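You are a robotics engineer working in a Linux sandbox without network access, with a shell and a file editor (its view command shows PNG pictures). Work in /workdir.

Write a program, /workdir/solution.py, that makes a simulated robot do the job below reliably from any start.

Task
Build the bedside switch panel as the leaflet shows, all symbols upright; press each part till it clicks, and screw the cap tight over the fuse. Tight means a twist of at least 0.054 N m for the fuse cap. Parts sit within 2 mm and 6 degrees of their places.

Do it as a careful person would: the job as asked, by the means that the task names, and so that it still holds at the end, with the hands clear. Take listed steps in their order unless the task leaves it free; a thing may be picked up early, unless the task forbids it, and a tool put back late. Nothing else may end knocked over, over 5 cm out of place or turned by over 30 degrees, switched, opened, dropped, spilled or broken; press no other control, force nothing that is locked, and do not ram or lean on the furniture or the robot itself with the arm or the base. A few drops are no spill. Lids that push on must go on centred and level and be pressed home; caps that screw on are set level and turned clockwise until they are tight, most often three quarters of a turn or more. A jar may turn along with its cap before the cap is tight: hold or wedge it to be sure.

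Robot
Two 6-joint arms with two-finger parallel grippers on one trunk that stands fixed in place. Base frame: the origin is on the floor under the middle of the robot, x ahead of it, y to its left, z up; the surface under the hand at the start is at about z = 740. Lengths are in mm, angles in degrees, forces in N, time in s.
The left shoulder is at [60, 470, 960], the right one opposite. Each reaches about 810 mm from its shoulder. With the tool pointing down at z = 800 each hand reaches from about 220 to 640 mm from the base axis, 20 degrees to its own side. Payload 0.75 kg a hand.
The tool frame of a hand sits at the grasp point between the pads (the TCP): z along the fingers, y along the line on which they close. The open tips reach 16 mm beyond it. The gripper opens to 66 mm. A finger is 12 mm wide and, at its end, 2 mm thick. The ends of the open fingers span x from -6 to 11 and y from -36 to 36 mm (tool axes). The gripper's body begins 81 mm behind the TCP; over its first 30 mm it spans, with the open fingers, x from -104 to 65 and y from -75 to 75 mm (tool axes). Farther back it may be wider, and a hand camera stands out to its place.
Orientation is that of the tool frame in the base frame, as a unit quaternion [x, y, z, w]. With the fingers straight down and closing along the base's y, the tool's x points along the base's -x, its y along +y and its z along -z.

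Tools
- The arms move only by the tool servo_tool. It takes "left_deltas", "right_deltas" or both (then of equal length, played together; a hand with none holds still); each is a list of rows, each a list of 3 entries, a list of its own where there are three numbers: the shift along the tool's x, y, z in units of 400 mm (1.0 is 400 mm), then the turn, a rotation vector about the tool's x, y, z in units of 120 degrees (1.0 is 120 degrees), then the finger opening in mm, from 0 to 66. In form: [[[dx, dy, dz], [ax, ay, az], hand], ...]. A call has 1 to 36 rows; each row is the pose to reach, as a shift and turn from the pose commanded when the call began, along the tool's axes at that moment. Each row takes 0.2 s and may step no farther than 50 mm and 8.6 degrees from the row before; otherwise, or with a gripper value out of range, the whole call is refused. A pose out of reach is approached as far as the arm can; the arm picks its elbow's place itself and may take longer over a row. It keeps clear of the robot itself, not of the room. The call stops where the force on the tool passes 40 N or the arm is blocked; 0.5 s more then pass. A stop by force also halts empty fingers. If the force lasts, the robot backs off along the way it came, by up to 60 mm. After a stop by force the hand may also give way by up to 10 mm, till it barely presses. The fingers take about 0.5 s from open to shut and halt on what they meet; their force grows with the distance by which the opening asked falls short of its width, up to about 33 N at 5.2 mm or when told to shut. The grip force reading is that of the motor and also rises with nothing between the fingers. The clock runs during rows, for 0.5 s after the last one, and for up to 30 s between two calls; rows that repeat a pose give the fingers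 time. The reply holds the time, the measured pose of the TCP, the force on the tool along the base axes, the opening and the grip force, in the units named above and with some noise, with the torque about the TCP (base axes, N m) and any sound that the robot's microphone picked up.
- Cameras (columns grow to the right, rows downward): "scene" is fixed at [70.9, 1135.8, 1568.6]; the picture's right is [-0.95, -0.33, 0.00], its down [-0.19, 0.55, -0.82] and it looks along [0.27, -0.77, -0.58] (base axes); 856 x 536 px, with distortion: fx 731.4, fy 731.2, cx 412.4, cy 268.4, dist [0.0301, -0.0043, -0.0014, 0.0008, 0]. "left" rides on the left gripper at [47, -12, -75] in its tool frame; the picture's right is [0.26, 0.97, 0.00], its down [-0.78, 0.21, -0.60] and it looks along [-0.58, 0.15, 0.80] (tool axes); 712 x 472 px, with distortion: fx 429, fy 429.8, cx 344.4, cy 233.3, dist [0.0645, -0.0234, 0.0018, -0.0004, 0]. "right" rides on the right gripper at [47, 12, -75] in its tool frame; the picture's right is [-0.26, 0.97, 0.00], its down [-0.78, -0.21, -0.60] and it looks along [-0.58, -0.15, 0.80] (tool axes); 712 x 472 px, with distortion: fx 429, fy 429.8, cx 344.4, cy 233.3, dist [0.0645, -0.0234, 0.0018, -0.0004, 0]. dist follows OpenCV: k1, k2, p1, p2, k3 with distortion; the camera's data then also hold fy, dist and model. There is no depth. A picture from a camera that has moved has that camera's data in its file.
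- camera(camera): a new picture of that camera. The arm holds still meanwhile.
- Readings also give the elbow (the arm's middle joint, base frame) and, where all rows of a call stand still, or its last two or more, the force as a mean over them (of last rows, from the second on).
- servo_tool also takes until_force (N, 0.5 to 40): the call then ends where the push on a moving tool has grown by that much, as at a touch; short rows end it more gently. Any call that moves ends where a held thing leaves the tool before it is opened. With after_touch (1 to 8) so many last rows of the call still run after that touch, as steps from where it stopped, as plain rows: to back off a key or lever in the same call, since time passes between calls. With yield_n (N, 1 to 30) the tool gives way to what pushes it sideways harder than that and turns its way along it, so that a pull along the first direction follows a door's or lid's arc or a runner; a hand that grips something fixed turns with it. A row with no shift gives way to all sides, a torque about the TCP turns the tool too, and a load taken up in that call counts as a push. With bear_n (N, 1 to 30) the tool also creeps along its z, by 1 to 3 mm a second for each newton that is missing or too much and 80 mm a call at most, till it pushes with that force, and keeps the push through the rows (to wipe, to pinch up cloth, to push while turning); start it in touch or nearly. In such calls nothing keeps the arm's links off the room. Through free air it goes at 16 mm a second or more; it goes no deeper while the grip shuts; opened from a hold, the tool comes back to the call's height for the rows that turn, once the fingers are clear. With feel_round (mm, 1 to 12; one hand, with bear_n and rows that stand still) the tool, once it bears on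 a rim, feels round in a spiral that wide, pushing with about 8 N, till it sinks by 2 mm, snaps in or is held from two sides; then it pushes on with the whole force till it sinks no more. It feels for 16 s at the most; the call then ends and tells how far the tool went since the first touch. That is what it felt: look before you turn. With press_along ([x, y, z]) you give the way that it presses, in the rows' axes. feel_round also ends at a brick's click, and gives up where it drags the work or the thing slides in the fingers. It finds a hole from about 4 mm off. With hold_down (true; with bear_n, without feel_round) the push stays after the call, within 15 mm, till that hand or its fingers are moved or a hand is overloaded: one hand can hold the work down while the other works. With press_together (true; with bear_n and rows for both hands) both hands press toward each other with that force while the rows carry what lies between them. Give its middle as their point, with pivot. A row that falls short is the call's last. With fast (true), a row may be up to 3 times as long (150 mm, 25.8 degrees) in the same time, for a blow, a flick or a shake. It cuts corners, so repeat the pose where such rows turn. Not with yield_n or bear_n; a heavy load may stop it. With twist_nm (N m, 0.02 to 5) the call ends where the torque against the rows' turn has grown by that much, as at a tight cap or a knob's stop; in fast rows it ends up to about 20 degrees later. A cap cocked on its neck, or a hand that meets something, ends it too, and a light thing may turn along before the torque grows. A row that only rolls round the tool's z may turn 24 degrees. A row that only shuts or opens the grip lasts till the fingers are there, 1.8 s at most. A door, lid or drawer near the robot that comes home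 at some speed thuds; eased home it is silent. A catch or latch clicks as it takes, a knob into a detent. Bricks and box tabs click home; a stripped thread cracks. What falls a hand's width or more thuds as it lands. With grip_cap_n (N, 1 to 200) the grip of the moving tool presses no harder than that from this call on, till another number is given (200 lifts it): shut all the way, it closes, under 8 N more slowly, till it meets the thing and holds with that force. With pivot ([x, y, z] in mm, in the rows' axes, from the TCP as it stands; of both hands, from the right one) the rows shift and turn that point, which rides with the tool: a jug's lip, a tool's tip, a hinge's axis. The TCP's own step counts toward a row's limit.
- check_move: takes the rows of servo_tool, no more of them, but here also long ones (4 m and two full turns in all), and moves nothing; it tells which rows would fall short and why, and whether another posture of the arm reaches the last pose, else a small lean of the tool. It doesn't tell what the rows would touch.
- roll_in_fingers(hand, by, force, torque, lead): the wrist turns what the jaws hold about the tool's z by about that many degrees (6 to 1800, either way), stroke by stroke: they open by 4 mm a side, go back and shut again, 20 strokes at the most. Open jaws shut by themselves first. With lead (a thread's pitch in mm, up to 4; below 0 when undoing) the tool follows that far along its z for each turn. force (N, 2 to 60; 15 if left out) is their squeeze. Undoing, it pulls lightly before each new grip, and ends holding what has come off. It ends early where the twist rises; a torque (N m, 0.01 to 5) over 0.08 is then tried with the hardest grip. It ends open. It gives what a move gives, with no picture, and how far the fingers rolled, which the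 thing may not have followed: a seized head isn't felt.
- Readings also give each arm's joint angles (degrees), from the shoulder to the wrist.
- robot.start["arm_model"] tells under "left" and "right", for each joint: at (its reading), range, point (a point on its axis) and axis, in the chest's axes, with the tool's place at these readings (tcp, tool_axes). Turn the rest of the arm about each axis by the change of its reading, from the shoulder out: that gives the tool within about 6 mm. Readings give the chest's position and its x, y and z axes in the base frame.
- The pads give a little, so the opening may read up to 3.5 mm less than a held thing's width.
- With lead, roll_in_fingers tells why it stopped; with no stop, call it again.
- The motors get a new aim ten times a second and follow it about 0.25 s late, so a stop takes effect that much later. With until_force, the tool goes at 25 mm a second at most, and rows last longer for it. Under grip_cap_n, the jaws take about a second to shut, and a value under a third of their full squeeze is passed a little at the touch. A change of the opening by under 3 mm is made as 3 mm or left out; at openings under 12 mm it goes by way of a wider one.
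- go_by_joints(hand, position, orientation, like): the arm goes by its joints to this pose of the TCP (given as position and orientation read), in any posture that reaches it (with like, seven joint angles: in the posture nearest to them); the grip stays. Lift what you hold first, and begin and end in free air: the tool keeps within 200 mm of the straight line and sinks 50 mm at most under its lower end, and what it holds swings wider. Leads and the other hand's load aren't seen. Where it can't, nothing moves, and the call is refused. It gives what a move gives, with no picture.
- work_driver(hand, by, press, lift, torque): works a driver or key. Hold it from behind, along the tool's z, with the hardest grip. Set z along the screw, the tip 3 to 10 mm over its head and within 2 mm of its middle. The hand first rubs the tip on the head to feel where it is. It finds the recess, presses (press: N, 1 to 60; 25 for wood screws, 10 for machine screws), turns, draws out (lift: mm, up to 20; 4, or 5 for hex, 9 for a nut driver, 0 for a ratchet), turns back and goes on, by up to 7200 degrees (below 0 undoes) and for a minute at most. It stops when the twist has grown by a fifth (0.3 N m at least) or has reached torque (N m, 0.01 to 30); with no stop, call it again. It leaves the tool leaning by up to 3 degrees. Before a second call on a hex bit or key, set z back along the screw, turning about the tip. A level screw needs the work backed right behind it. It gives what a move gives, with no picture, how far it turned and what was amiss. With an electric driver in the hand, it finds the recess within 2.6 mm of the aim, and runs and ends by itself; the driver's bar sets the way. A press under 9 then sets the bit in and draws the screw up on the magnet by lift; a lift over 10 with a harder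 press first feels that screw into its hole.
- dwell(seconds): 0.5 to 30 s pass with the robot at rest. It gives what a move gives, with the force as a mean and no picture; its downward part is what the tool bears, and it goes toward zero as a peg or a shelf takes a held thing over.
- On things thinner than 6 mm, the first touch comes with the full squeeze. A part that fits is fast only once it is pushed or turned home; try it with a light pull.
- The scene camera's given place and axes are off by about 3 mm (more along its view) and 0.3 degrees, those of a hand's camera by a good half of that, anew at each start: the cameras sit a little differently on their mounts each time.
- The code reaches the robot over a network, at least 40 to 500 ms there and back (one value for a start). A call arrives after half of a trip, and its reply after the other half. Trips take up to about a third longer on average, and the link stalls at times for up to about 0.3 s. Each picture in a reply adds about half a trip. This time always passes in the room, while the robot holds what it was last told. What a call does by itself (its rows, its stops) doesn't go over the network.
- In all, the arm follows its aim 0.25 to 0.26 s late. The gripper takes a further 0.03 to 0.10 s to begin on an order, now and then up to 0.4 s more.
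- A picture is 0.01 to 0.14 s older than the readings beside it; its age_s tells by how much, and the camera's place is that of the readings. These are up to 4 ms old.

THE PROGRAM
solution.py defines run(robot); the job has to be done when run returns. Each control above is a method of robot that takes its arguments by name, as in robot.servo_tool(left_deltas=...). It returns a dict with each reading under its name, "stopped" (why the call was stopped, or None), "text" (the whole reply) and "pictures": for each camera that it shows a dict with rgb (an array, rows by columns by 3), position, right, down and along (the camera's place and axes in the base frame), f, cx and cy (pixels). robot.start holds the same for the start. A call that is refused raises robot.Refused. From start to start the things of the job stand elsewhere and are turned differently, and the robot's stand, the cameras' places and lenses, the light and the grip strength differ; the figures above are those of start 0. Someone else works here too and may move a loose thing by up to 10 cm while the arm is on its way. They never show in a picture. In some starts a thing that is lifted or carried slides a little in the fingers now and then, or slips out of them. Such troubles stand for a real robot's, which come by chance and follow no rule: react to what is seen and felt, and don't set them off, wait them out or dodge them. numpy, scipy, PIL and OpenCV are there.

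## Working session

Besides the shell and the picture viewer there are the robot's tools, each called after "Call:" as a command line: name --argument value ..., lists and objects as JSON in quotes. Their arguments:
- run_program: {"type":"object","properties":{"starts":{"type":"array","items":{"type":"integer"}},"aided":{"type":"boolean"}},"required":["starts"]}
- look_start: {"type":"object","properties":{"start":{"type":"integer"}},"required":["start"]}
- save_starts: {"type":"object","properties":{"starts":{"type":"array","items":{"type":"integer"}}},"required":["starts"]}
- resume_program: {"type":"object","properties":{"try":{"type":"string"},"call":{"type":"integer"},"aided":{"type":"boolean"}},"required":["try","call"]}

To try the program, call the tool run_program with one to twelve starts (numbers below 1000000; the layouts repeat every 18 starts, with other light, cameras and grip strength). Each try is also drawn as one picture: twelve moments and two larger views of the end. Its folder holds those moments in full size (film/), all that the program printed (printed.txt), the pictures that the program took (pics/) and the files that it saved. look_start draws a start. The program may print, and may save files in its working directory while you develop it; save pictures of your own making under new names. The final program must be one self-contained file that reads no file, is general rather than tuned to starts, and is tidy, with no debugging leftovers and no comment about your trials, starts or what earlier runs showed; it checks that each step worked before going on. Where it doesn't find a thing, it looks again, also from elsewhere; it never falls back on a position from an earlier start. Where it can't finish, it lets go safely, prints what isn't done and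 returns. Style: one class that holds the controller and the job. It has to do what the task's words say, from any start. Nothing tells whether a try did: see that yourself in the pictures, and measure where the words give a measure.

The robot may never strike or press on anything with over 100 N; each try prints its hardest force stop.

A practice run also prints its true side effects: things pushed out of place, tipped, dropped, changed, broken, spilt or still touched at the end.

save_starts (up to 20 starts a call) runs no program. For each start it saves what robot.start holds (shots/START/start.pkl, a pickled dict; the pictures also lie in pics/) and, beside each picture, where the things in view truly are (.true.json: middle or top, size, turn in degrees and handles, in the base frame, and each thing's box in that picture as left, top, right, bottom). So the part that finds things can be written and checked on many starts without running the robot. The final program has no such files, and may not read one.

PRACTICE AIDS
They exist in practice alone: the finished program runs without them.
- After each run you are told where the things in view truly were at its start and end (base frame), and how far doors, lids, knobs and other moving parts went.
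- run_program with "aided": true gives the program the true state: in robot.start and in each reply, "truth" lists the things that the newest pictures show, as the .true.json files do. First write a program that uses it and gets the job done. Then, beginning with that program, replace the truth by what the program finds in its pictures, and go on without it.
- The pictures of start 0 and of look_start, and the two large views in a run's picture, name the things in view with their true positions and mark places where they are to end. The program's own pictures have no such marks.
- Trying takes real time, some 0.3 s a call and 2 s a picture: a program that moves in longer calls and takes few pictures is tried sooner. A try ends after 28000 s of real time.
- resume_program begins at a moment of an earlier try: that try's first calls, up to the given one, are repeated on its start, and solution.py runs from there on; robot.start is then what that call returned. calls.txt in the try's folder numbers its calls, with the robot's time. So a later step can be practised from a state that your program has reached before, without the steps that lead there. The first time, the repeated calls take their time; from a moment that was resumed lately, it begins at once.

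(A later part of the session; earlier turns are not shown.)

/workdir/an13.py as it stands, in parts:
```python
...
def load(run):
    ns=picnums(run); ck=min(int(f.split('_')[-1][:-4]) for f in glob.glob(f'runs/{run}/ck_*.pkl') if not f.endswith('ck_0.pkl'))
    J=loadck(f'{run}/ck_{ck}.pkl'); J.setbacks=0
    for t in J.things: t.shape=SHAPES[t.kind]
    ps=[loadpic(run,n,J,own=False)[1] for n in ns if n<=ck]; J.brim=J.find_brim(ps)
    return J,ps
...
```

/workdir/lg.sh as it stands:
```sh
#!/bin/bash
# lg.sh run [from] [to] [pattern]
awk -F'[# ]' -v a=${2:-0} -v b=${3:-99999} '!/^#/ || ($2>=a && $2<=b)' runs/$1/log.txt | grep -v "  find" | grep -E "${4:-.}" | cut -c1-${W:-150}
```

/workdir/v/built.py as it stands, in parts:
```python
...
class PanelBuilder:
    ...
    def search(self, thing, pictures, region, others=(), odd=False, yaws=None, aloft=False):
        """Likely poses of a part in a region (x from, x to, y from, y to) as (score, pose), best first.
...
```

```bash
cd /workdir && cat src/b_shapes.py; cat an42.py
```

```text
# ---------------------------------------------------------------- shapes: unions of convex solids


def outline(width, length, corner=0.0, at=(0, 0)):
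    """Corners of a rectangle, cut off by this much."""
    return [(at[0] + sx * (width / 2 - dx), at[1] + sy * (length / 2 - dy))
            for sx in (-1, 1) for sy in (-1, 1) for dx, dy in {(corner, 0), (0, corner)}]


def circle(radius, at=(0, 0)):
    angle = np.arange(12) * np.pi / 6
    return np.add(at, 1.02 * radius * np.c_[np.cos(angle), np.sin(angle)])


def prism(points, *levels):
    return np.array([(x, y, z) for x, y in points for z in levels], float)


def box(x, y, z):
    return prism([(a, b) for a in x for b in y], *z)


def walls(width, length, corner, inner_x, inner_y, z):
    """Four solids round a rectangular hole."""
    outer = outline(width, length, corner)
    ends = [[p for p in outer if p[0] * s > 0] + [(s * inner_x, -length / 2), (s * inner_x, length / 2)]
            for s in (-1, 1)]
    return [prism(end, *z) for end in ends] + \
           [box((-inner_x, inner_x), (s * inner_y, s * length / 2), z) for s in (-1, 1)]


def make_shape(*groups, step=2.5):
    """A shape from (colour, solid, ...) groups: its planes, its corners and points along its edges."""
    solids = [(colour, solid) for colour, *members in groups for solid in members]
    planes, edges = np.tile([0, 0, 1e-6, -1.0], (len(solids), 14, 1)), []
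    for k, (_, corners) in enumerate(solids):
        hull = ConvexHull(corners)
        own = hull.equations[np.unique(hull.equations.round(3), axis=0, return_index=True)[1]]
        planes[k, :len(own)] = own
        for i, j in zip(*np.nonzero(hull.neighbors > np.arange(len(hull.simplices))[:, None])):
            first, second = hull.equations[[i, hull.neighbors[i, j]], :3]
            start, end = corners[np.delete(hull.simplices[i], j)]
            if first @ second < 0.999 and norm(end - start) > 1.2:
                count = max(1, int(norm(end - start) / step))
                edges += [(start + (end - start) * (n + 0.5) / count, (end - start) / norm(end - start), first, second)
                          for n in range(count)]
    points, along, first, second = np.moveaxis(np.array(edges), 1, 0)
    filled = sum(depth_in(planes, points + 0.2 * way) > 0.001
                 for way in (first - second, second - first, first + second))
    keep = filled % 2 == 0  # an outer or an inner edge, not a mere joint between two solids
    corners = np.vstack([solid for _, solid in solids])
    return Record(solids=solids, planes=planes, corners=corners, middle=(corners.min(0) + corners.max(0)) / 2,
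                  radius=norm(np.ptp(corners, axis=0)) / 2, points=points[keep], along=along[keep],
                  faces=np.stack([first, second], 1)[keep])


def depth_in(planes, points):
    """How deep the points lie in the solids; below zero about how far outside."""
    return -(points @ planes[:, :, :3].reshape(-1, 3).T + planes[:, :, 3].ravel()) \
        .reshape(len(points), len(planes), -1).max(2).min(1)


def cast(planes, origins, ways, shrink=0.0):
    """How far each ray runs till it enters each solid (inf if it does not)."""
    height = np.einsum('spk,nk->nsp', planes[..., :3], origins) + planes[..., 3] + shrink
    rate = np.einsum('spk,nk->nsp', planes[..., :3], ways) + 1e-9
    enter = np.where(rate < 0, -height / rate, 0).max(2)
    leave = np.where(rate > 0, -height / rate, np.inf).min(2)
    return np.where(enter < leave, enter, np.inf)


PITCH, ROW, FACE = 22.5, 35.0, 30.8
BASE_SWING = 120.0  # about how far from its middle the table's friction holds the base


def module_shape(width, colour, *extra):
    body = np.vstack([prism(outline(width - 6.3, 36.2), 0), prism(outline(width - 2.5, 40), 2.5, 21)])
    return make_shape(('dark', body), (colour, prism(outline(width, 44.8), 21, FACE)), *extra)


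def switch_shape(colour):
    rocker = np.vstack([prism(outline(19.7, 41.8), FACE), box((-9.85, 9.85), [-20.9], [FACE + 3.9]),
                        box((-9.85, 9.85), [20.9], [FACE + 0.7])])
    return module_shape(21.8, colour, (colour, rocker))


def frame_shape():
    z = (5, 10.6)
    bars = [box((s * (x - 1), s * (x + 1)), (s * 14.5, s * 55.5), z) for s in (-1, 1) for x in (-45, -22.5, 0, 22.5)]
    arrow = prism([(-12, -58.5), (12, -58.5), (0, -72)], 10.6, 10.9)
    lips = [box((-60, 60), (s * 65, s * 67), (0, 5)) for s in (-1, 1)]
    return make_shape(('slate', *walls(198, 148, 3, 66.5, 55.5, z), box((-66.5, 66.5), (-14.5, 14.5), z), *bars, *lips),
                      ('yellow', arrow), step=5)


def cover_shape():
    z = (4, 9.6)
    return make_shape(('gold', *walls(206, 156, 4, 68.5, 58.25, z), box((-68.5, 68.5), (-11.75, 11.75), z),
                       *walls(206, 156, 4, 99, 75, (0, 4))), step=4)


def base_shape():
    gland = apply(shift(0, -74, 31) @ turn('x', 90), prism(circle(11), 0, 13))
    return make_shape(('brown', prism(outline(216, 172, 2), 0, 15.5)), ('black', gland),
                      ('cream', *walls(198, 148, 3, 95, 70, (15.5, 52)), box((-95, 95), (-70, 70), (15.5, 19))), step=6)


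SHAPES = {
    'base': base_shape(), 'frame': frame_shape(), 'cover': cover_shape(),
    'block': make_shape(('wood', prism(outline(64, 112), 0, 10)), step=5),
    'light': switch_shape('white'), 'lamp': switch_shape('grey'), 'cooling': switch_shape('blue'),
    'privacy': switch_shape('red'), 'housekeeping': switch_shape('green'),
    'charger': module_shape(21.8, 'sooty'), 'socket': module_shape(44.5, 'white'),
    'holder': module_shape(21.8, 'yellow', ('yellow', prism(circle(5.5), FACE, 36))),
    'regulator': module_shape(44.5, 'white', ('white', prism(circle(3), FACE, 42))),
    'knob': make_shape(('steel', prism(circle(11.5), 0, 15)), step=1.5),
    'cap': make_shape(('black', prism(circle(8.6), 0, 19)), step=1.5),
    'fuse': make_shape(('steel', prism(circle(2.55), 0, 5), prism(circle(2.3), 1, 24), prism(circle(2.55), 20, 25)),
                       step=1.2),
}
BULK = make_shape(('cream', prism(outline(212, 162), 0, 75)), step=50)  # the room that the built panel takes
HALO = make_shape(('cream', prism(circle(60), 0, 2)), step=50)  # the room that is kept free round a part

ROCKERS = ('light', 'lamp', 'cooling', 'privacy', 'housekeeping')
NARROW = ROCKERS + ('charger', 'holder')
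WIDE, ROUND, PLATES = ('socket', 'regulator'), ('knob', 'cap', 'fuse'), ('frame', 'cover')
MODULES, FLOORS = NARROW + WIDE, PLATES + ('block',)
SMALL = MODULES + ('knob', 'cap')


def new_thing(kind, seat=None, pose=None):
    """pose: where it is believed to be; checked: seen from near by; known: its face has been read."""
    return Record(kind=kind, shape=SHAPES[kind], seat=seat, pose=pose, checked=False, known=False, fallen=False,
                  fitted=False)


def top(kind):
    """How high a kind of part is at its middle."""
    return SHAPES[kind].corners[:, 2].max() - 1.6 * (kind in ROCKERS)


def centre(thing):
    return apply(thing.pose, thing.shape.middle)[0]


def facing_up(thing):
    """A thing's pose; a round one's spun so that its x points up if it lies."""
    return thing.pose @ turn('z', np.degrees(np.arctan2(thing.pose[2, 1], thing.pose[2, 0])) * (thing.kind in ROUND))


def resting(shape, tilt):
    """The pose in which a shape, tilted so, lies on a level top, centred over the origin."""
    return shift(*-apply(tilt, shape.middle)[0, :2], -apply(tilt, shape.corners)[:, 2].min()) @ tilt


def symmetries(thing):
    """The turns that leave a small part's outline as it is."""
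    if thing.kind in ROUND:
        return shift(*thing.shape.middle) @ turn('y', np.array([0, 180])) @ shift(*-thing.shape.middle)
    return turn('z', np.arange(0, 360, 90 if thing.kind in WIDE else 180))


def rests(thing, odd=False):
    """The ways in which a thing may be lying; odd adds those after a fall."""
    tilts = [np.eye(4)]
    if thing.kind in NARROW + ('knob', 'cap') or odd and thing.kind in WIDE + ROUND:
        tilts.append(turn('y', -90 if thing.kind in ROUND else -86))
    if odd and thing.kind in MODULES:
        tilts += [turn('x', 86), turn('x', 180)]
    if thing.kind == 'knob':
        tilts.append(turn('y', -35))
    return [resting(thing.shape, tilt) for tilt in tilts]


def top_view(shape, pose, xs, ys):
    """Height and solid number of a shape's top over a grid; the height is -inf beside it."""
    origins = np.stack(np.meshgrid(xs, ys, [2000.0], indexing='ij'), -1).reshape(-1, 3)
    hits = cast(shape.planes, apply(inv(pose), origins), np.tile(-pose[2, :3], (len(origins), 1)))
    return (2000 - hits.min(1)).reshape(len(xs), -1), hits.argmin(1).reshape(len(xs), -1)


def overlap(first, second):
    """Whether two things would share their room."""
    return any(depth_in(b.shape.planes, apply(inv(b.pose) @ a.pose, (a.shape.middle + a.shape.corners) / 2)).max() > 0
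               for a, b in ((first, second), (second, first)) if a.shape.radius < 2.5 * b.shape.radius)


def inside(point, thing, margin):
    """Whether a point lies over the outline of a level thing."""
    return (abs(apply(inv(thing.pose), point)[0, :2]) < thing.shape.corners[:, :2].max(0) + margin).all()


# Bars by which the plates can be held: their turn, distance from the middle, width, places along them, greatest lean.
WINDOWS = (-33.75, -11.25, 11.25, 33.75)
BARS = {'frame': [(0, 0, 29, WINDOWS, 24), (0, 64.75, 18.5, WINDOWS, 24), (90, 82.75, 32.5, (-30, 30), 36)],
        'cover': [(0, 0, 23.5, WINDOWS, 36), (0, 68.1, 19.75, WINDOWS, 36), (90, 85.75, 34.5, (-26, 26), 36)]}


def grips(kind):
    """Ways to hold a part: the tool's pose on it, the width between the fingers, and whether it can be fitted so."""
    ways = []
    if kind == 'base':
        for side, along, bearing, lean in product(range(4), range(-78, 79, 13), (0, 180), (0, -18, 18, 33)):
            if abs(along) < (80, 55)[side % 2] and (side or abs(along) > 25):
                tip = [along, (-72, -97)[side % 2], 38]
                ways.append((turn('z', 90 * side) @ tool_at(tip, bearing, lean), 4, False))
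    elif kind in PLATES:
        for spin, across, width, alongs, steepest in BARS[kind]:
            for side, along, bearing, lean in product((1, -1)[:1 + (across > 0)], alongs, (0, 180), range(-36, 37, 12)):
                tip = [along + (1 if bearing else -1) * (1 + lean / 10), side * across,
                       (4.5 if kind == 'frame' else 5.8) + max(0, abs(lean) - 12) / 12]
                if abs(lean) <= steepest:
                    ways.append((turn('z', spin) @ tool_at(tip, bearing, lean), width, abs(lean) < 30))
    elif kind in MODULES:
        for spin, tilt, bearing in product((0, 90), (0, 10, 20, 30, 41, 46, 65, 86, 110, 135, 180), (0, 180)):
            for sign in (1, -1)[:1 + (0 < tilt < 180)]:
                height, beyond = (26 + tilt / 12, 2) if tilt <= 30 else (26, 3 if tilt % 90 < 60 else 5)
                height -= 3 * (60 < tilt < 120)  # so that the fingers don't stand out past the face
                pose = shift(z=height) @ turn('z', spin) @ turn('y', sign * tilt) @ tool_at(-beyond * Z, bearing)
                ways.append((pose, 21.8 if spin and kind in NARROW else 44.8, not spin and tilt <= 30))
        for tilt, bearing, lean in product((90, -90), (90, 270), (0, -20, 20, -35, 35)):  # from face to foot
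            ways.append((shift(z=top(kind) / 2) @ turn('y', tilt) @ tool_at(-3 * Z, bearing, lean), top(kind), False))
    else:
        width, _, length = np.ptp(SHAPES[kind].corners, axis=0) / [1.02, 1, 1]
        height, steepest = {'knob': (8.5, 25), 'cap': (11, 0), 'fuse': (21, 49)}[kind]
        for spin, tilt, beyond in product(range(0, 360, 30), (0, 12, 25, 41, 49, 68, 90, 131, 139, 180), (4, 1.5)):
            for sign in (1, -1)[:1 + (0 < tilt < 180)]:
                pose = shift(z=height if tilt <= 90 else length - height) @ turn('z', spin) @ turn('y', sign * tilt)
                ways.append((pose @ tool_at(-beyond * Z, 0), width, tilt <= steepest and (beyond > 2 or tilt > 40)))
        for bearing, lean in product((90, 270), (0, -20, 20, -32, 32, -44, 44)):
            ways.append((shift(z=length / 2) @ turn('y', 90) @ tool_at(-Z, bearing, lean), length, False))
    poses, widths, fits = map(np.array, zip(*ways))
    hidden = (poses[:, 2, 0] + 0.4).clip(0) * 3 * (kind == 'fuse')  # it shows best to a camera that is leant down
    return Record(poses=poses, widths=widths, fits=fits, hidden=hidden)


# ---------------------------------------------------------------- the leaflet


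def slot(column, row, above=0.0):
    return shift((column - 2.5) * PITCH, row * ROW, 36.6 + above)


LEAFLET = [('frame', shift(z=47)), ('light', slot(0, 1)), ('light', slot(1, 1)), ('lamp', slot(2, 1)),
           ('cooling', slot(3, 1)), ('regulator', slot(4.5, 1)), ('socket', slot(0.5, -1)), ('charger', slot(2, -1)),
           ('privacy', slot(3, -1)), ('housekeeping', slot(4, -1)), ('holder', slot(5, -1)), ('cover', shift(z=53.6)),
           ('fuse', slot(5, -1, 22)), ('cap', slot(5, -1, 31.7)), ('knob', slot(4.5, 1, 32))]

# Heights over its seat: at which a part is looked at, at which it is lined up, and to which it must then sink.
STAGES = {'frame': (22, [9], [1]), 'module': (44, [37, 24], [17, 10]), 'cover': (28, [19, 14], [11]),
          'fuse': (24, [17], [11, 8.5, 6, 2]), 'cap': (26, [18, 8], [4]), 'knob': (24, [14], [6, 2])}
# Where it is aimed, try by try: toward the shoulder, since a touch drives the hand outward, and across that.
AIMS = [(1.2, 0), (1.8, -0.5), (2, 0.5), (0.3, 0), (1, -1.2), (1, 1.2), (2.7, -1), (2.7, 1),
        (1.5, 0), (3, 0), (0, -1), (0, 1), (1.8, -2), (1.8, 2), (-0.8, 0), (1.5, -0.5)]
# The forces down and across with which it is wiggled where it catches.
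WIGGLES = {'module': [(6, 4), (6, 6)], 'fuse': [(2, 4), (3, 5)], 'cap': [(2, 4), (6, 4), (6, 4)],
           'knob': [(2, 4), (3, 6), (6, 5)]}

# What tells a part and which way is up: how its marks stand out in tone, their radius, and their places.
# On a coloured face, where glare can turn dark print light, any fine pattern counts.
DARKER, LIGHTER, YELLOWER, PATTERN = -Z, Z, -Y, 0 * Z
MARKS = {'light': (YELLOWER, 3, [(0, 7.8, 32.4)]), 'lamp': (DARKER, 3, [(0, 10, 32.4)]),
         'cooling': (PATTERN, 3, [(0, 7.3, 32.4)]), 'privacy': (PATTERN, 5.5, [(0, 7.5, 32.4)]),
         'housekeeping': (PATTERN, 5, [(0, 7.5, 32.4)]), 'charger': (LIGHTER, 3, [(0, 11.5, FACE)]),
         'holder': (PATTERN, 2.5, [(0, -15.5, FACE)]),
         'socket': (DARKER, 2.2, [(0, 12.5, FACE), (-9.6, -9, FACE), (9.6, -9, FACE)]),
         'regulator': (DARKER, 1.5, [(0, 17.9, FACE), (13.7, 11.5, FACE), (17.6, -3.1, FACE)]),
         'knob': (DARKER, 2.5, [(0, 0, 0)]), 'cap': (DARKER, 3.5, [(0, 0, 0)])}

from off import *
import re
rows=[]
for f in sorted(glob.glob('runs/0[67]*/log.txt')):
    if int(f[5:8])<68: continue
    first=False
    for l in open(f):
        if '====' in l: first=l.split()[2]=='insert'
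        m=re.search(r'#(\d+) +hold (\w+) .* t(\d+) z',l)
        if m and first and m[2] not in PLATES+('fuse',):
            first=False; run=f.split('/')[1]; J,p=loadpic(run,int(m[1])); h=p.hand; a=J.arms[h]; t=a.held; t.pose=P0=J.tool(h)@inv(a.grip); pads=a.grip@shift(z=12)
            r=[]
            for fr in (HELD,np.array([2,2,2,.3,.3,3]),np.array([2,2,2,.15,.15,3])):
                g=J.fit(t,[p],fr,P0,reach=7,joint=pads); r+=[g.share,np.degrees(np.arccos(min(1,g.pose[2,2])))]
            rows.append((run,int(m[1]),m[2],int(m[3]),*r))
pickle.dump(rows,open('v/holds.pkl','wb'))
```

```bash
cd /workdir && cat src/d_motion.py devwrap.py off.py
```

```text
    # ------------------------------------------------------------ moving

    def note(self, reply):
        """Takes in the readings of a reply."""
        self.reply = reply
        sounds = ' '.join(re.findall('heard: .*', reply['text']))
        self.snaps += sounds.count('snap') + sounds.count('click')
        self.pops += sounds.count('pop')
        for hand, arm in self.arms.items():
            pose = shift(*reply[hand + '_position'])
            pose[:3, :3] = Rotation.from_quat(reply[hand + '_orientation']).as_matrix()
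            arm.read, arm.q = pose, inverse(hand, pose)
            arm.width, arm.force = reply[hand + '_gripper_width'], np.array(reply[hand + '_contact_force'])
            arm.twist = -pose[:3, 2] @ reply[hand + '_wrist_torque']
            if arm.held:
                arm.held.pose = self.tool(hand) @ inv(arm.grip)

    @staticmethod
    def other(hand):
        return 'left' if hand == 'right' else 'right'

    def tool(self, hand):
        arm = self.arms[hand]
        return true_tool(hand, arm.errors, arm.q)

    def angles(self, hand, pose):
        return read_angles(hand, self.arms[hand].errors, pose)

    def send(self, hand, aims, opening=None, **options):
        """Plays aims (poses as the robot reads them) in rows that it accepts. False if it was stopped."""
        arm = self.arms[hand]
        arm.opening = arm.opening if opening is None else float(opening)
        poses = []
        for last, aim in zip([arm.aim] + aims, aims):
            poses += list(line(last, aim, 48, 8.3))
        while poses:
            now, poses = poses[:36], poses[36:]
            steps = to_vector(inv(arm.aim) @ np.array(now))
            rows = [[(step[:3] / 400).tolist(), (step[3:] / 120).tolist(), arm.opening] for step in steps]
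            self.note(self.robot.servo_tool(**{hand + '_deltas': rows}, **options))
            arm.aim = now[-1]
            short = re.findall(r'out of reach.*?row (\d+)', self.reply['text'])
            arm.barred += [inverse(hand, now[int(row) - 1]) for row in short]
            halted = self.reply['stopped'] or short
            if halted:
                self.lose_aim(hand)
            if arm.held and arm.width < 0.6 * arm.hold - 0.5:
                arm.held.fallen, arm.held.checked, arm.held = True, False, None
                raise Setback('it slipped out of the fingers')
            if halted:
                return False
        return True

    def lose_aim(self, hand):
        """After a stop the robot's aim is about where the arm stands; the next moves will tell better."""
        arm = self.arms[hand]
        arm.aim, arm.doubt = arm.read, 1.0

    def follow(self, hand, path, opening=None, push=None, **options):
        """Moves through joint angles, leading each joint by its lag and by what it takes to push with some force."""
        arm = self.arms[hand]
        aims, before, q, way = [], arm.q, arm.q, 0
        for goal, force in zip(path, np.broadcast_to(0 if push is None else push, (len(path), 3))):
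            sag, band = joint_lag(goal)
            way = np.clip(way + (goal - q) / 0.12, -1, 1)
            aims.append(forward(hand, goal + sag + band * way + JOINT_GIVE * (levers(hand, goal) @ force)))
            q = goal
        if not self.send(hand, aims, opening, **options):
            return False
        if push is not None:
            arm.doubt = 1.0
        elif abs(arm.force[2]) < 12:
            aim = inverse(hand, arm.aim)
            gap = arm.q - (np.clip(before, aim - sag - band, aim - sag + band) if len(path) == 1 else q)
            arm.aim = forward(hand, aim + (arm.doubt if abs(gap).max() < 1 else 0.9) * gap)
            arm.doubt = max(0.3, arm.doubt * 0.65)
        return True

    def wiggle(self, hand, pose, down, across):
        """Pushes down at a pose while a sideways force goes round twice and dies away."""
        angles, sizes = np.arange(16) * np.pi / 4, across * np.interp(range(16), (0, 2, 10, 15), (0, 1, 1, 0))
        forces = np.c_[sizes * np.cos(angles), sizes * np.sin(angles), np.full(16, -down)]
        return self.follow(hand, [self.angles(hand, pose)] * 16, push=forces)

    def slide(self, hand, pose, opening=None, step=25, **options):
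        """Moves the tool straight to a true pose."""
        path = self.angles(hand, line(self.tool(hand), pose, step))
        if np.isnan(path).any():
            raise Setback('that is out of reach')
        return self.follow(hand, path, opening, **options)

    def travel(self, hand, pose, opening=None, parking=False):
        """Takes the tool to a true pose, over all that stands between, and no higher than need be."""
        arm, start = self.arms[hand], self.tool(hand)
        if not parking and not self.arms[self.other(hand)].parked:
            self.park(self.other(hand))
        arm.parked, heights, opening = parking, self.terrain(arm.held).wide, None if arm.held else opening
        points = [BODY_POINTS, finger_points(arm.width), finger_points(arm.opening if opening is None else opening)]
        points = np.vstack(points + ([apply(inv(arm.grip), foot_points(arm.held.shape))] if arm.held else []))
        mid = between(start, pose, 0.5)[:3, 3]
        inward = tool_at(shoulder(hand) + 400 * unit((mid - shoulder(hand)) * [1, 1, 0]) - 60 * Z, 180)
        for via, level in product(([], [inward]), TABLE + np.arange(0, 200, 15)):
            stops = [shift(z=max(0, level - end[2, 3])) @ end for end in [start, *via, pose]]
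            way = np.vstack([self.sweep(hand, *pair) for pair in zip(stops, stops[1:])])
            if (self.room(hand, way) > -4).all() and lowest(way, points, heights).min() > 4:
                break
        else:
            raise Setback('there is no free way')
        path = [line(start, stops[0], 20), way, line(stops[-1], pose, 15)]
        path = [leg for leg, last in zip(path, (start, None, stops[-1])) if last is None or apart(last, leg[-1])[0] > 1]
        if not self.follow(hand, self.angles(hand, np.vstack(path)), opening):
            raise Setback('the arm was stopped on its way')

    def sweep(self, hand, start, goal):
        """Poses from one to another with all joints turning evenly and the height changing evenly."""
        ends, errors = self.angles(hand, np.array([start, goal])), self.arms[hand].errors
        if np.isnan(ends).any():
            return goal[None] * np.nan
        way = forward(hand, np.linspace(*ends, 21))
        distance, angle = apart(way[:-1], way[1:])
        count = int(20 * max(distance.max() / 36, angle.max() / 7.6)) + 2
        way = true_tool(hand, errors, np.linspace(*ends, count))
        way[:, 2, 3] = np.linspace(start[2, 3], goal[2, 3], count)
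        return way[1:]

    def park(self, hand):
        """Takes a hand out of the way of the other."""
        self.travel(hand, tool_at([330, SIDE[hand] * 520, 980], 180), 66, parking=True)

    def settle(self, hand, pose, within=1.0, tries=4, **options):
        """Slides to a pose and corrects till the fingertips are that near it. False if they land on something."""
        for _ in range(tries):
            if not self.slide(hand, pose, **options) or self.miss(hand, pose)[2] > 4.5:
                return False
            if norm(self.miss(hand, pose) * [1, 1, 0.7]) < within:
                break
        return True

    def miss(self, hand, tool):
        """How far the fingertips are from where they would be with the tool at this pose."""
        return ((self.tool(hand) - tool) @ [0, 0, TIP, 1])[:3]

    def fingers(self, hand, opening, **options):
        """Sets the fingers and waits for them."""
        self.send(hand, [self.arms[hand].aim] * 3, opening, **options)
        return self.arms[hand].width

"development wrapper: logging, truth comparison, checkpoints"
import sys,os,pickle,time,copy,traceback
sys.path.insert(0,'/workdir')
np.set_printoptions(suppress=True,linewidth=220,formatter={'float':'{:.1f}'.format})
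NAME={'switch panel base':'base','grid frame':'frame','cover plate':'cover','fuse block':'block','light switch':'light','lamp switch':'lamp','cooling switch':'cooling','privacy switch':'privacy','housekeeping switch':'housekeeping','charger module':'charger','socket module':'socket','fuse holder':'holder','fan regulator':'regulator','regulator knob':'knob','fuse cap':'cap','fuse':'fuse'}
SLIDES=4
class Stop(Exception): pass
class Spy:
    def __init__(s,robot): s.r=robot; s.start=robot.start; s.n=0; s.truth=None; s.wait=0; s.Refused=robot.Refused
    def __getattr__(s,name):
        def call(**k):
            s.n+=1; t=time.time(); r=getattr(s.r,name)(**k); s.wait+=time.time()-t
            if name=='camera': s.truth=r.get('truth'); s.shot=r['pictures'][k['camera']]
            if r.get('stopped'): LOG('   STOPPED',r['stopped'][:150])
            for l in r['text'].split('\n'):
                if l.startswith('heard') or 'out of reach' in l: LOG('   ',l[:160])
            return r
        return call
FLOG=open('log.txt','w')
def LOG(*a): print('#%d'%SPY.n,*a,file=FLOG,flush=True)
def tp(p): return '%s y%.1f t%.1f'%(p[:3,3]-[0,0,740],heading(p) if abs(p[2,2])>.5 else np.degrees(np.arctan2(-p[1,2],-p[0,2])),np.degrees(np.arccos(np.clip(p[2,2],-1,1)))) if p is not None else None
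def small(t): return Record(**{k:v for k,v in vars(t).items() if k!='shape'})
class Dev(PanelBuilder):
    def save(s,tag):
        if getattr(s,'saved',None)==SPY.n and tag!='end': return
        s.saved=SPY.n
        pickle.dump({k:v for k,v in vars(s).items() if k not in('robot',)},open('ck_%d.pkl'%SPY.n,'wb')); LOG('====',tag,'real %.0f sim %.0f'%(time.time()-T0,s.reply['time_s']))
    def snap(s,hand):
        p=super().snap(hand); p.n=SPY.n; sh=SPY.shot
        os.makedirs('d',exist_ok=True); cv2.imwrite('d/%04d.png'%SPY.n,sh['rgb'][...,::-1])
        pickle.dump(dict(hand=hand,shot={k:v for k,v in sh.items() if k!='rgb'},arms=copy.deepcopy({h:Record(**{k:(v if k!='held' else v and [t is v for t in s.things].index(True)) for k,v in vars(a).items()}) for h,a in s.arms.items()}),things=[small(t) for t in s.things],truth=SPY.truth),open('d/%04d.pkl'%SPY.n,'wb'))
        return p
    def tr(s,t):
        if not SPY.truth or t.pose is None: return ''
        l=[x for x in SPY.truth if x['name'] in NAME]
        if not l: return ''
        x=min(l,key=lambda x:norm(x['centre']-centre(t))+10*(NAME[x['name']]!=t.kind)); return '| true %s d=%s y%d t%d z%s'%(NAME[x['name']],centre(t)-x['centre'],x['yaw'],x['tilt'],x['foot_top_z'][0])
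    def fit_near(s,*a,**k):
        f=super().fit_near(*a,**k); s.fits=getattr(s,'fits',[])+[f]; return f
    def plan_drag(s):
        p=super().plan_drag(); LOG('  drag',p.hand,p.grip[:3,3],'->',tp(p.spot[-1])); return p
    def fit(s,*a,**k):
        s.lastfit=f=super().fit(*a,**k); s.topfit=max(getattr(s,'topfit',f),f,key=lambda f:f.share); return f
    def calibrate_by(s,pictures,things,rough=False):
        r=super().calibrate_by(pictures,things,rough); LOG('calibrate',len(r[0]),'share %.2f'%r[1],[tp(t.pose) for t in things]); return r
    def find(s,t,pictures,region,odd=False):
        r=super().find(t,pictures,region,odd); LOG('  find',t.kind,r,tp(t.pose)); return r
    def observe(s,t,pictures):
        b=t.pose; s.fits=[]; r=super().observe(t,pictures); s.lastfit=max(s.fits,key=lambda f:f.share) if s.fits else s.lastfit; LOG('  observe',t.kind,r,'%.2f/%d'%(s.lastfit.share,s.lastfit.count),tp(t.pose),'known' if t.known else '','moved %.1f %.1f'%apart(b,t.pose) if t.pose is not None else '',s.tr(t)); return r
    def plan(s,t,aside=()):
        t0=time.time(); p=super().plan(t,aside); LOG('  plan',t.kind,p.hand,'lean %.0f'%np.degrees(np.arccos(np.clip(-(t.pose@p.grip)[2,2],-1,1))),'q',s.angles(p.hand,t.pose@p.grip).round(),'->',tp(p.spot),'%.1fs'%(time.time()-t0)); return p
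    def strays(s,hand):
        r=super().strays(hand); LOG('  strays',r); return r
    def hindrance(s,t):
        r=super().hindrance(t); LOG('  hindrance of',t.kind,r and r.kind); return r
    def choose_berth(s):
        b=super().choose_berth(); LOG('berth',tp(b)); return b
    def check_hold(s,hand):
        a=s.arms[hand]; g=a.grip; s.topfit=Record(share=-1); p=super().check_hold(hand); s.lastfit=s.topfit; LOG('  hold',a.held.kind,'w',a.width,'%.2f/%d'%(s.lastfit.share,s.lastfit.count),to_vector(inv(g)@a.grip),s.tr(a.held)); return p
    def see_panel(s,picture,part,**k):
        b=s.panel.pose
        try: return super().see_panel(picture,part,**k)
        finally: LOG('  aim','%.2f/%d'%(s.lastfit.share,s.lastfit.count),'panel moved',to_vector(inv(b)@s.lastfit.pose))
    def find_aloft(s,t,hand,guess):
        t0=time.time(); r=super().find_aloft(t,hand,guess); LOG('  aloft',t.kind,bool(r),'%.2f/%d'%(s.lastfit.share,s.lastfit.count),'off',to_vector(inv(s.panel.pose@t.seat)@t.pose) if r else '',s.tr(t)); return r
    def fingers(s,hand,*a,**k):
        r=super().fingers(hand,*a,**k)
        if SLIDES>4: LOG('    fingers',r)
        return r
    def wiggle(s,hand,pose,down,across):
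        r=super().wiggle(hand,pose,down,across); LOG('    wiggle',across,'miss',s.miss(hand,pose),'F',s.arms[hand].force); return r
    def press_on(s,hand,point,*a):
        r=super().press_on(hand,point,*a); LOG('   press_on',point,'gap %.1f'%r,s.snaps,s.pops); return r
    def turn_cap(s,hand,*a):
        s.save('turn cap'); s.tw=[]; r=super().turn_cap(hand,*a); LOG('   turned',r,' '.join('%d'%round(100*x) for x in s.tw)); s.tw=None; return r
    def take_cap_anew(s,hand,way):
        w=s.arms[hand].width; tw,s.tw=getattr(s,'tw',None),None; r=super().take_cap_anew(hand,way); s.tw=tw
        LOG('   regrip w %.1f -> %.1f q6 %.0f'%(w,s.arms[hand].width,s.arms[hand].q[5]),s.tr(s.part('cap'))); return r
    def follow(s,hand,*a,**k):
        r=super().follow(hand,*a,**k)
        if getattr(s,'tw',None) is not None: s.tw.append(s.arms[hand].twist)
        return r
    def check_fuse(s,hand):
        try: super().check_fuse(hand)
        finally: LOG('  check fuse',s.tr(s.part('fuse')))
    def insert(s,t,hand):
        s.save('insert '+t.kind); return super().insert(t,hand)
    def retire(s):
        if all(t.fitted for t in s.parts):
            s.views('right',centre(s.panel),260,[(0,-10)]); LOG('FINAL',verdict(SPY.truth))
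        super().retire()
    def slide(s,hand,pose,*a,**k):
        r=super().slide(hand,pose,*a,**k); arm=s.arms[hand]
        if k.get('step',25)<=SLIDES: LOG('    slide push',norm(k.get('push',0)),'miss',((s.tool(hand)-pose)@[0,0,TIP,1])[:3],'F',arm.force,'w',arm.width)
        return r
    def attempt(s,what,step,*a,**k):
        s.save(what)
        if what==STOP_AT: raise Stop()
        return super().attempt(what,step,*a,**k)
    def take(s,t,choose):
        s.save('take '+t.kind); return super().take(t,choose)
    def report(s,what,setback):
        LOG('!! SETBACK',traceback.format_exc().split('\n')[-2]); s.nset=getattr(s,'nset',0)+1; print(what,setback)
        if isinstance(setback,Stop): raise setback
        if not isinstance(setback,Setback): LOG(traceback.format_exc()[-900:])
        if s.nset>MAX_SETBACKS: raise Stop()
def verdict(truth):
    if not truth: return ''
    b=[x for x in truth if x['name']=='switch panel base']
    if not b: return 'no base'
    P=shift(*b[0]['centre'][:2],TABLE)@turn('z',b[0]['yaw']); out=[]
    for k,seat in LEAFLET:
        c=apply(P@seat,SHAPES[k].middle)[0]; l=[x for x in truth if NAME.get(x['name'])==k]
        if not l: out.append(k+' unseen'); continue
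        x=min(l,key=lambda x:norm(x['centre']-c)); d=x['centre']-c; dy=wrap(x['yaw']-b[0]['yaw'])
        if norm(d[:2])>2.5 or abs(d[2])>1.3 or x['tilt']>3 or (k not in ROUND+('cover',) and abs(dy)>4): out.append('%s %s %d'%(k,d,dy))
    return out
def refresh(J):
    seats={id(t):s for t,(k,s) in zip(J.parts,LEAFLET)}
    for t in J.things[1:]: t.shape=SHAPES[t.kind]; t.seat=seats.get(id(t))
def run(robot):
    global SPY,T0
    SPY=Spy(robot); T0=time.time()
    if RESUME:
        J=Dev.__new__(Dev); vars(J).update(pickle.load(open('/workdir/runs/'+RESUME,'rb'))); J.robot=SPY; SPY.n=int(RESUME.split('_')[-1][:-4]); J.brim=getattr(J,'brim',250); [vars(a).setdefault(k,[]) for a in J.arms.values() for k in('barred','missed')]; J.pops=getattr(J,'pops',0); J.snaps=getattr(J,'snaps',sum(p.fitted and p.kind not in('fuse','cap') for p in J.parts)); J.blocked=getattr(J,'blocked',None); J.setbacks=J.nset=0; [setattr(a,'errors',np.insert(a.errors,10,[0,0])) for a in J.arms.values() if len(a.errors)==16]; refresh(J); J.carve([])
    else: J=Dev(SPY)
    try:
        if SCRIPT: SCRIPT(J)
        else: J.run()
    except Stop: print('stopped')
    except Exception: LOG('CRASH',traceback.format_exc()[-1500:]); print('CRASH')
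    finally:
        import resource; J.save('end'); LOG('cpu %.0f rss %d'%(time.process_time(),resource.getrusage(0).ru_maxrss/1000)); J.save('end')
"offline helpers"
import sys,pickle,time,glob,json
import numpy as np
W='/workdir/'
def build(extra=''):
    fs=sorted(glob.glob(W+'src/*.py')); out=''
    for f in fs:
        t=open(f).read()
        if t.startswith('    #') and 'class PanelBuilder' not in out: out+='\nclass PanelBuilder:\n'
        out+=t
    return out
exec(compile(build(),'built','exec'))
open(W+'v/built.py','w').write(build())
np.set_printoptions(suppress=True,linewidth=200,precision=2)
from mont import mont
NAME={'switch panel base':'base','grid frame':'frame','cover plate':'cover','fuse block':'block','light switch':'light','lamp switch':'lamp','cooling switch':'cooling','privacy switch':'privacy','housekeeping switch':'housekeeping','charger module':'charger','socket module':'socket','fuse holder':'holder','fan regulator':'regulator','regulator knob':'knob','fuse cap':'cap','fuse':'fuse'}
def pose_of(t):
    k=NAME[t['name']]; c=SHAPES[k].corners
    R=turn('z',t['yaw'])@turn('y',-t['tilt'])
    return shift(*t['centre'])@R@shift(z=-t['size'][2]/2) if t['tilt']>10 else shift(*t['centre'][:2],t['foot_top_z'][0])@R
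def true_things(i):
    import truth as T
    ts=T.truth(i%18)
    for f in glob.glob(W+'runs/011_start%d/log.pkl'%(i%18)):
        for e in pickle.load(open(f,'rb')):
            for t in e['truth']:
                if not any(o['name']==t['name'] and norm(np.subtract(o['centre'],t['centre']))<15 for o in ts): ts.append(t)
    return [Record(kind=NAME[t['name']],pose=pose_of(t),t=t) for t in ts if t['name'] in NAME]
def draw(J,p,things,cam=None,s=1):
    cam=J.camera(p) if cam is None else cam
    im=cv2.resize(np.clip(p.rgb[...,::-1],0,255).astype(np.uint8),None,fx=s,fy=s,interpolation=cv2.INTER_CUBIC).copy()
    for t in things:
        i=J.seen_edges(p,cam,t,t.pose,[])
        for u in project(p,cam,apply(t.pose,t.shape.points[i])): cv2.circle(im,tuple(np.round(((u+.5)*s-.5)*16).astype(int)),10,(255,0,255),-1,cv2.LINE_AA,4)
    c,_=cv2.findContours(cv2.resize(p.mask,None,fx=s,fy=s).astype(np.uint8),cv2.RETR_LIST,cv2.CHAIN_APPROX_SIMPLE); cv2.drawContours(im,c,-1,(0,255,255))
    return im
def survey(i,run='011'):
    start=pickle.load(open(W+f'shots/{i}/start.pkl','rb')); J=PanelBuilder(Record(start=start)); ps=[]
    for e in pickle.load(open(W+f'runs/{run}_start{i}/log.pkl','rb')):
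        J.note(e['r']); ps.append(J.develop(e['h'],dict(e['pic'],rgb=cv2.imread(W+f'runs/{run}_start{i}/'+e['file'])[...,::-1])))
    return J,ps,start
COL={'mat':(60,110,60),'dark':(90,40,90),'black':(40,40,40),'slate':(200,140,110),'grey':(170,170,170),'steel':(200,200,120),'white':(255,255,255),'gold':(0,140,200),'wood':(130,180,230),'brown':(30,60,130),'red':(0,0,255),'yellow':(0,255,255),'green':(0,255,0),'blue':(255,0,0)}
def classes(p):
    L=np.array([likeness(p.tone,c) for c in COL]); k=L.argmax(0); m=L.max(0)[...,None]
    return np.uint8((np.array(list(COL.values()))[k]*m+(1-m)*[255,0,255])*p.mask[...,None])

def loadck(path):
    J=PanelBuilder.__new__(PanelBuilder); vars(J).update(pickle.load(open(W+'runs/'+path,'rb'))); pad(J); return J
def pad(J):
    for a in J.arms.values():
        vars(a).setdefault('missed',[])
        if len(a.errors)==16: a.errors=np.insert(a.errors,10,[0,0])
def loadpic(run,n,J=None,own=True):
    """picture n of a run; with own, J's arms/things are set as at that time"""
    e=pickle.load(open(W+f'runs/{run}/d/{n:04d}.pkl','rb'))
    if J is None: J=PanelBuilder.__new__(PanelBuilder); own=True
    if own:
        J.things=[Record(shape=SHAPES[t.kind],**vars(t)) for t in e['things']]; J.panel,J.block,*J.parts=J.things
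        J.arms=e['arms']; pad(J)
        for a in J.arms.values(): a.held=J.things[a.held] if isinstance(a.held,int) and not isinstance(a.held,bool) else None
    else: J.arms[e['hand']].width=e['arms'][e['hand']].width
    p=J.develop(e['hand'],dict(e['shot'],rgb=cv2.imread(W+f'runs/{run}/d/{n:04d}.png')[...,::-1])); p.n=n; p.truth=e['truth']
    return J,p
def picnums(run): return sorted(int(f[-8:-4]) for f in glob.glob(W+f'runs/{run}/d/*.png'))
def rebuild(J):
    """panel shape with the fitted parts"""
    for t in J.parts:
        if t.fitted: J.join(t,t.seat)
    for h,a in J.arms.items():
        if a.held is not None: a.held.pose=J.tool(h)@inv(a.grip)
def drawfit(J,p,t,pose,others=(),s=2,im=None,col=(255,0,255)):
    cam=J.camera(p)
    if im is None: im=cv2.resize(np.clip(p.rgb[...,::-1],0,255).astype(np.uint8),None,fx=s,fy=s,interpolation=cv2.INTER_CUBIC).copy()
    i=J.seen_edges(p,cam,t,pose,others)
    for u in project(p,cam,apply(pose,t.shape.points[i])): cv2.circle(im,tuple(np.round(((u+.5)*s-.5)*16).astype(int)),20,col,-1,cv2.LINE_AA,4)
    return im
def mapim(J,without=None):
    T=J.terrain(without); h=T.heights; im=cv2.applyColorMap(np.uint8(np.clip(h*3,0,255)),cv2.COLORMAP_JET); im[h==0]=(60,60,60); im[(h==0)&J.mat]=(60,110,60)
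    im=im[:270,60:-60][::-1,::-1]; return cv2.resize(im,None,fx=2,fy=2,interpolation=cv2.INTER_NEAREST)
```

```bash
cd /workdir && python3 -c "
import pickle,numpy as np
r=pickle.load(open('v/holds.pkl','rb'))
a=np.array([x[3:] for x in r],float)
print(len(r))
for x in r:
    if x[3]>=3 or x[6]<0.45 or x[5]>5: print(x[:4],np.round(x[4:],2))
for k in ('cap','knob','socket','regulator','light','charger','holder'):
    b=np.array([x[3:] for x in r if x[2]==k],float); print(k,len(b),b.mean(0).round(2),np.percentile(b[:,3],[5,25,50]).round(2))
"; W=170 ./lg.sh 074_start45 440 490
```

```text
289
('068_start10', 594, 'housekeeping', 1) [0.86 5.15 0.88 0.69 0.87 0.7 ]
('068_start14', 270, 'lamp', 0) [0.66 5.47 0.66 0.27 0.66 0.17]
('069_start14', 313, 'lamp', 0) [0.63 5.09 0.66 0.08 0.66 0.17]
('069_start14', 445, 'regulator', 5) [0.65 4.92 0.53 0.17 0.53 0.12]
('069_start19', 399, 'cooling', 4) [0.68 5.   0.5  0.3  0.5  0.29]
('069_start19', 579, 'housekeeping', 4) [0.58 4.31 0.53 0.19 0.53 0.13]
('069_start22', 476, 'charger', 0) [0.75 5.78 0.95 0.1  0.95 0.15]
('070_start18', 358, 'cooling', 0) [0.57 5.57 0.7  0.41 0.69 0.39]
('070_start18', 407, 'socket', 0) [0.89 5.93 0.9  0.33 0.9  0.36]
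('070_start32', 283, 'light', 4) [0.71 0.66 0.78 0.34 0.77 0.26]
('070_start32', 329, 'light', 4) [0.67 3.4  0.75 0.34 0.75 0.33]
('071_start29', 216, 'light', 0) [0.83 5.11 0.83 0.4  0.83 0.41]
('071_start29', 305, 'lamp', 4) [0.74 1.49 0.75 0.21 0.75 0.25]
('071_start29', 377, 'regulator', 1) [0.64 6.45 0.67 0.53 0.67 0.53]
('071_start29', 400, 'socket', 4) [0.98 4.07 0.86 0.28 0.85 0.31]
('072_start29', 219, 'light', 0) [0.86 5.46 0.85 0.48 0.86 0.54]
('072_start29', 360, 'regulator', 0) [0.67 5.13 0.69 0.27 0.66 0.2 ]
('072_start29', 413, 'socket', 0) [0.85 5.57 0.72 0.38 0.72 0.27]
('072_start29', 571, 'housekeeping', 3) [0.75 2.44 0.77 0.34 0.76 0.32]
('072_start37', 469, 'socket', 0) [0.89 6.12 0.92 0.25 0.92 0.24]
('073_start41', 504, 'charger', 3) [0.8  4.35 0.49 0.2  0.48 0.1 ]
('073_start41', 577, 'housekeeping', 3) [0.67 1.93 0.78 0.14 0.78 0.1 ]
('074_start43', 452, 'socket', 0) [0.86 5.29 0.83 0.14 0.84 0.05]
('074_start44', 450, 'lamp', 0) [0.62 5.63 0.69 0.2  0.7  0.15]
('074_start45', 444, 'socket', 0) [0.89 5.5  0.79 0.38 0.79 0.4 ]
cap 21 [0.14 0.62 1.87 0.55 0.2  0.55 0.2 ] [0.47 0.52 0.54]
knob 21 [0.24 0.7  2.1  0.63 0.41 0.63 0.39] [0.54 0.6  0.62]
socket 26 [0.27 0.85 2.44 0.83 0.26 0.83 0.22] [0.7  0.77 0.82]
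regulator 25 [0.24 0.76 1.61 0.78 0.31 0.77 0.26] [0.61 0.69 0.82]
light 54 [0.54 0.76 1.18 0.76 0.32 0.76 0.31] [0.64 0.7  0.77]
charger 23 [0.57 0.81 2.02 0.73 0.39 0.72 0.32] [0.53 0.57 0.72]
holder 22 [0.32 0.76 1.26 0.77 0.32 0.77 0.3 ] [0.63 0.72 0.77]
#442 ==== insert socket real 1001 sim 779
#444   hold socket w 44.0 0.89/78 [-0.8 -0.8 -0.8 0.0 5.6 0.4] | true socket d=[1.6 1.8 -0.7] y-88 t0 z821.0
#444   aim 0.77/478 panel moved [-0.1 0.0 0.4 0.1 -0.1 -0.1]
#445     slide push 0.0 miss [-0.4 -0.1 -0.7] F [-4.4 8.8 -0.5] w 44.0
#446     slide push 0.0 miss [-0.3 -0.1 -0.7] F [-4.4 7.8 0.8] w 44.0
#447     slide push 0.0 miss [1.3 -0.8 -0.3] F [-0.2 -0.9 0.5] w 44.0
#448     slide push 0.0 miss [-0.5 1.0 -0.2] F [6.0 -10.7 -2.5] w 44.0
#449     slide push 0.0 miss [0.6 0.4 0.0] F [-3.7 6.6 0.3] w 44.0
#450     slide push 0.0 miss [0.9 0.2 1.3] F [-1.7 3.1 7.2] w 44.0
#451     slide push 0.0 miss [1.3 -1.1 7.2] F [-0.5 0.5 11.3] w 44.0
#452     wiggle 4 miss [1.0 -4.9 3.2] F [3.0 -6.4 13.7]
#453     wiggle 6 miss [0.0 -2.8 2.3] F [-0.1 -2.5 11.4]
#454     slide push 2.0 miss [0.5 -2.7 10.9] F [-2.1 -0.2 19.5] w 44.0
#455     slide push 7.0 miss [0.6 -2.7 10.9] F [-3.7 2.0 24.2] w 44.0
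#462     slide push 2.0 miss [1.7 -6.0 14.2] F [-0.5 -1.9 22.1] w 0.0
#463     wiggle 4 miss [1.5 -5.8 9.0] F [-0.9 0.4 16.6]
#464     wiggle 6 miss [1.4 -5.8 9.1] F [3.7 -6.6 18.1]
#465     wiggle 8 miss [1.4 -5.8 9.0] F [2.3 -5.5 18.2]
#466    press_on [-45.0 -35.0 67.4] gap 14.0 6 0
#466 !! SETBACK <run_path>.Setback: it does not go down
#476   observe socket False 0.24/138 [260.8 159.5 0.0] y0.1 t0.0  moved 0.0 0.0 | true housekeeping d=[-91.2 -50.5 -2.6] y97 t0 z740.0
#482   aloft socket False 0.38/157 off  
```

```bash
cd /workdir && cat > an43.py <<'E'
import re,glob,numpy as np,collections
R=collections.defaultdict(list)
for f in sorted(glob.glob('runs/0[67]*/log.txt')):
    if int(f[5:8])<68: continue
    L=open(f).read().split('\n'); kind=None
    for i,l in enumerate(L):
        if '====' in l:
            if kind and last is not None: R[kind].append((last,snap,f.split('/')[1],n))
            kind=l.split()[3] if l.split()[2]=='insert' else None; last=None; snap=False; done=False; n=l.split()[0]
        if not kind or done: continue
        m=re.search(r'slide push (\S+) miss \[\s*(\S+)\s+(\S+)\s+(\S+)\s*\].* w (\S+)',l)
        if m and float(m[5])<1: done=True
        elif m and float(m[1])>0: last=float(m[4])
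        if 'heard' in l and ('snap' in l or 'click' in l): snap=True
for k,v in R.items():
    print(k,len(v),'snap',sum(x[1] for x in v),'nosnap gaps',np.sort([x[0] for x in v if not x[1]]), [x for x in v if x[0]>4])
E
python3 an43.py
```

```text
frame 24 snap 17 nosnap gaps [0.7 0.7 0.8 1.  1.2 1.7 1.9] []
light 54 snap 35 nosnap gaps [0.1 1.  1.  1.1 1.1 1.2 1.3 1.3 1.4 1.4 1.4 1.4 1.5 1.6 1.6 1.6 1.8 1.8
 1.9] []
lamp 27 snap 20 nosnap gaps [0.7 1.1 1.1 1.3 1.3 1.3 1.4] []
cooling 25 snap 20 nosnap gaps [-0.8 -0.1  0.9  1.2  1.3] []
regulator 25 snap 19 nosnap gaps [-0.4  0.1  0.2  0.4  1.1  1.1] []
socket 26 snap 18 nosnap gaps [-1.7 -1.1  0.   0.6  0.9  1.1  8.2 10.9] [(8.2, False, '071_start32', '#534'), (10.9, False, '074_start45', '#442')]
charger 23 snap 12 nosnap gaps [-1.4 -0.7 -0.4 -0.1 -0.   0.3  0.4  1.1  1.4  1.8  2.2] []
privacy 22 snap 19 nosnap gaps [0.1 1.3 1.4] []
housekeeping 22 snap 15 nosnap gaps [-1.2 -0.3  0.7  0.8  1.   1.   1.6] []
holder 21 snap 12 nosnap gaps [1.4 1.7 1.8 2.1 2.3 2.3 2.3 2.4 2.9] []
knob 21 snap 17 nosnap gaps [0.1 0.9 1.2 1.4] []
```

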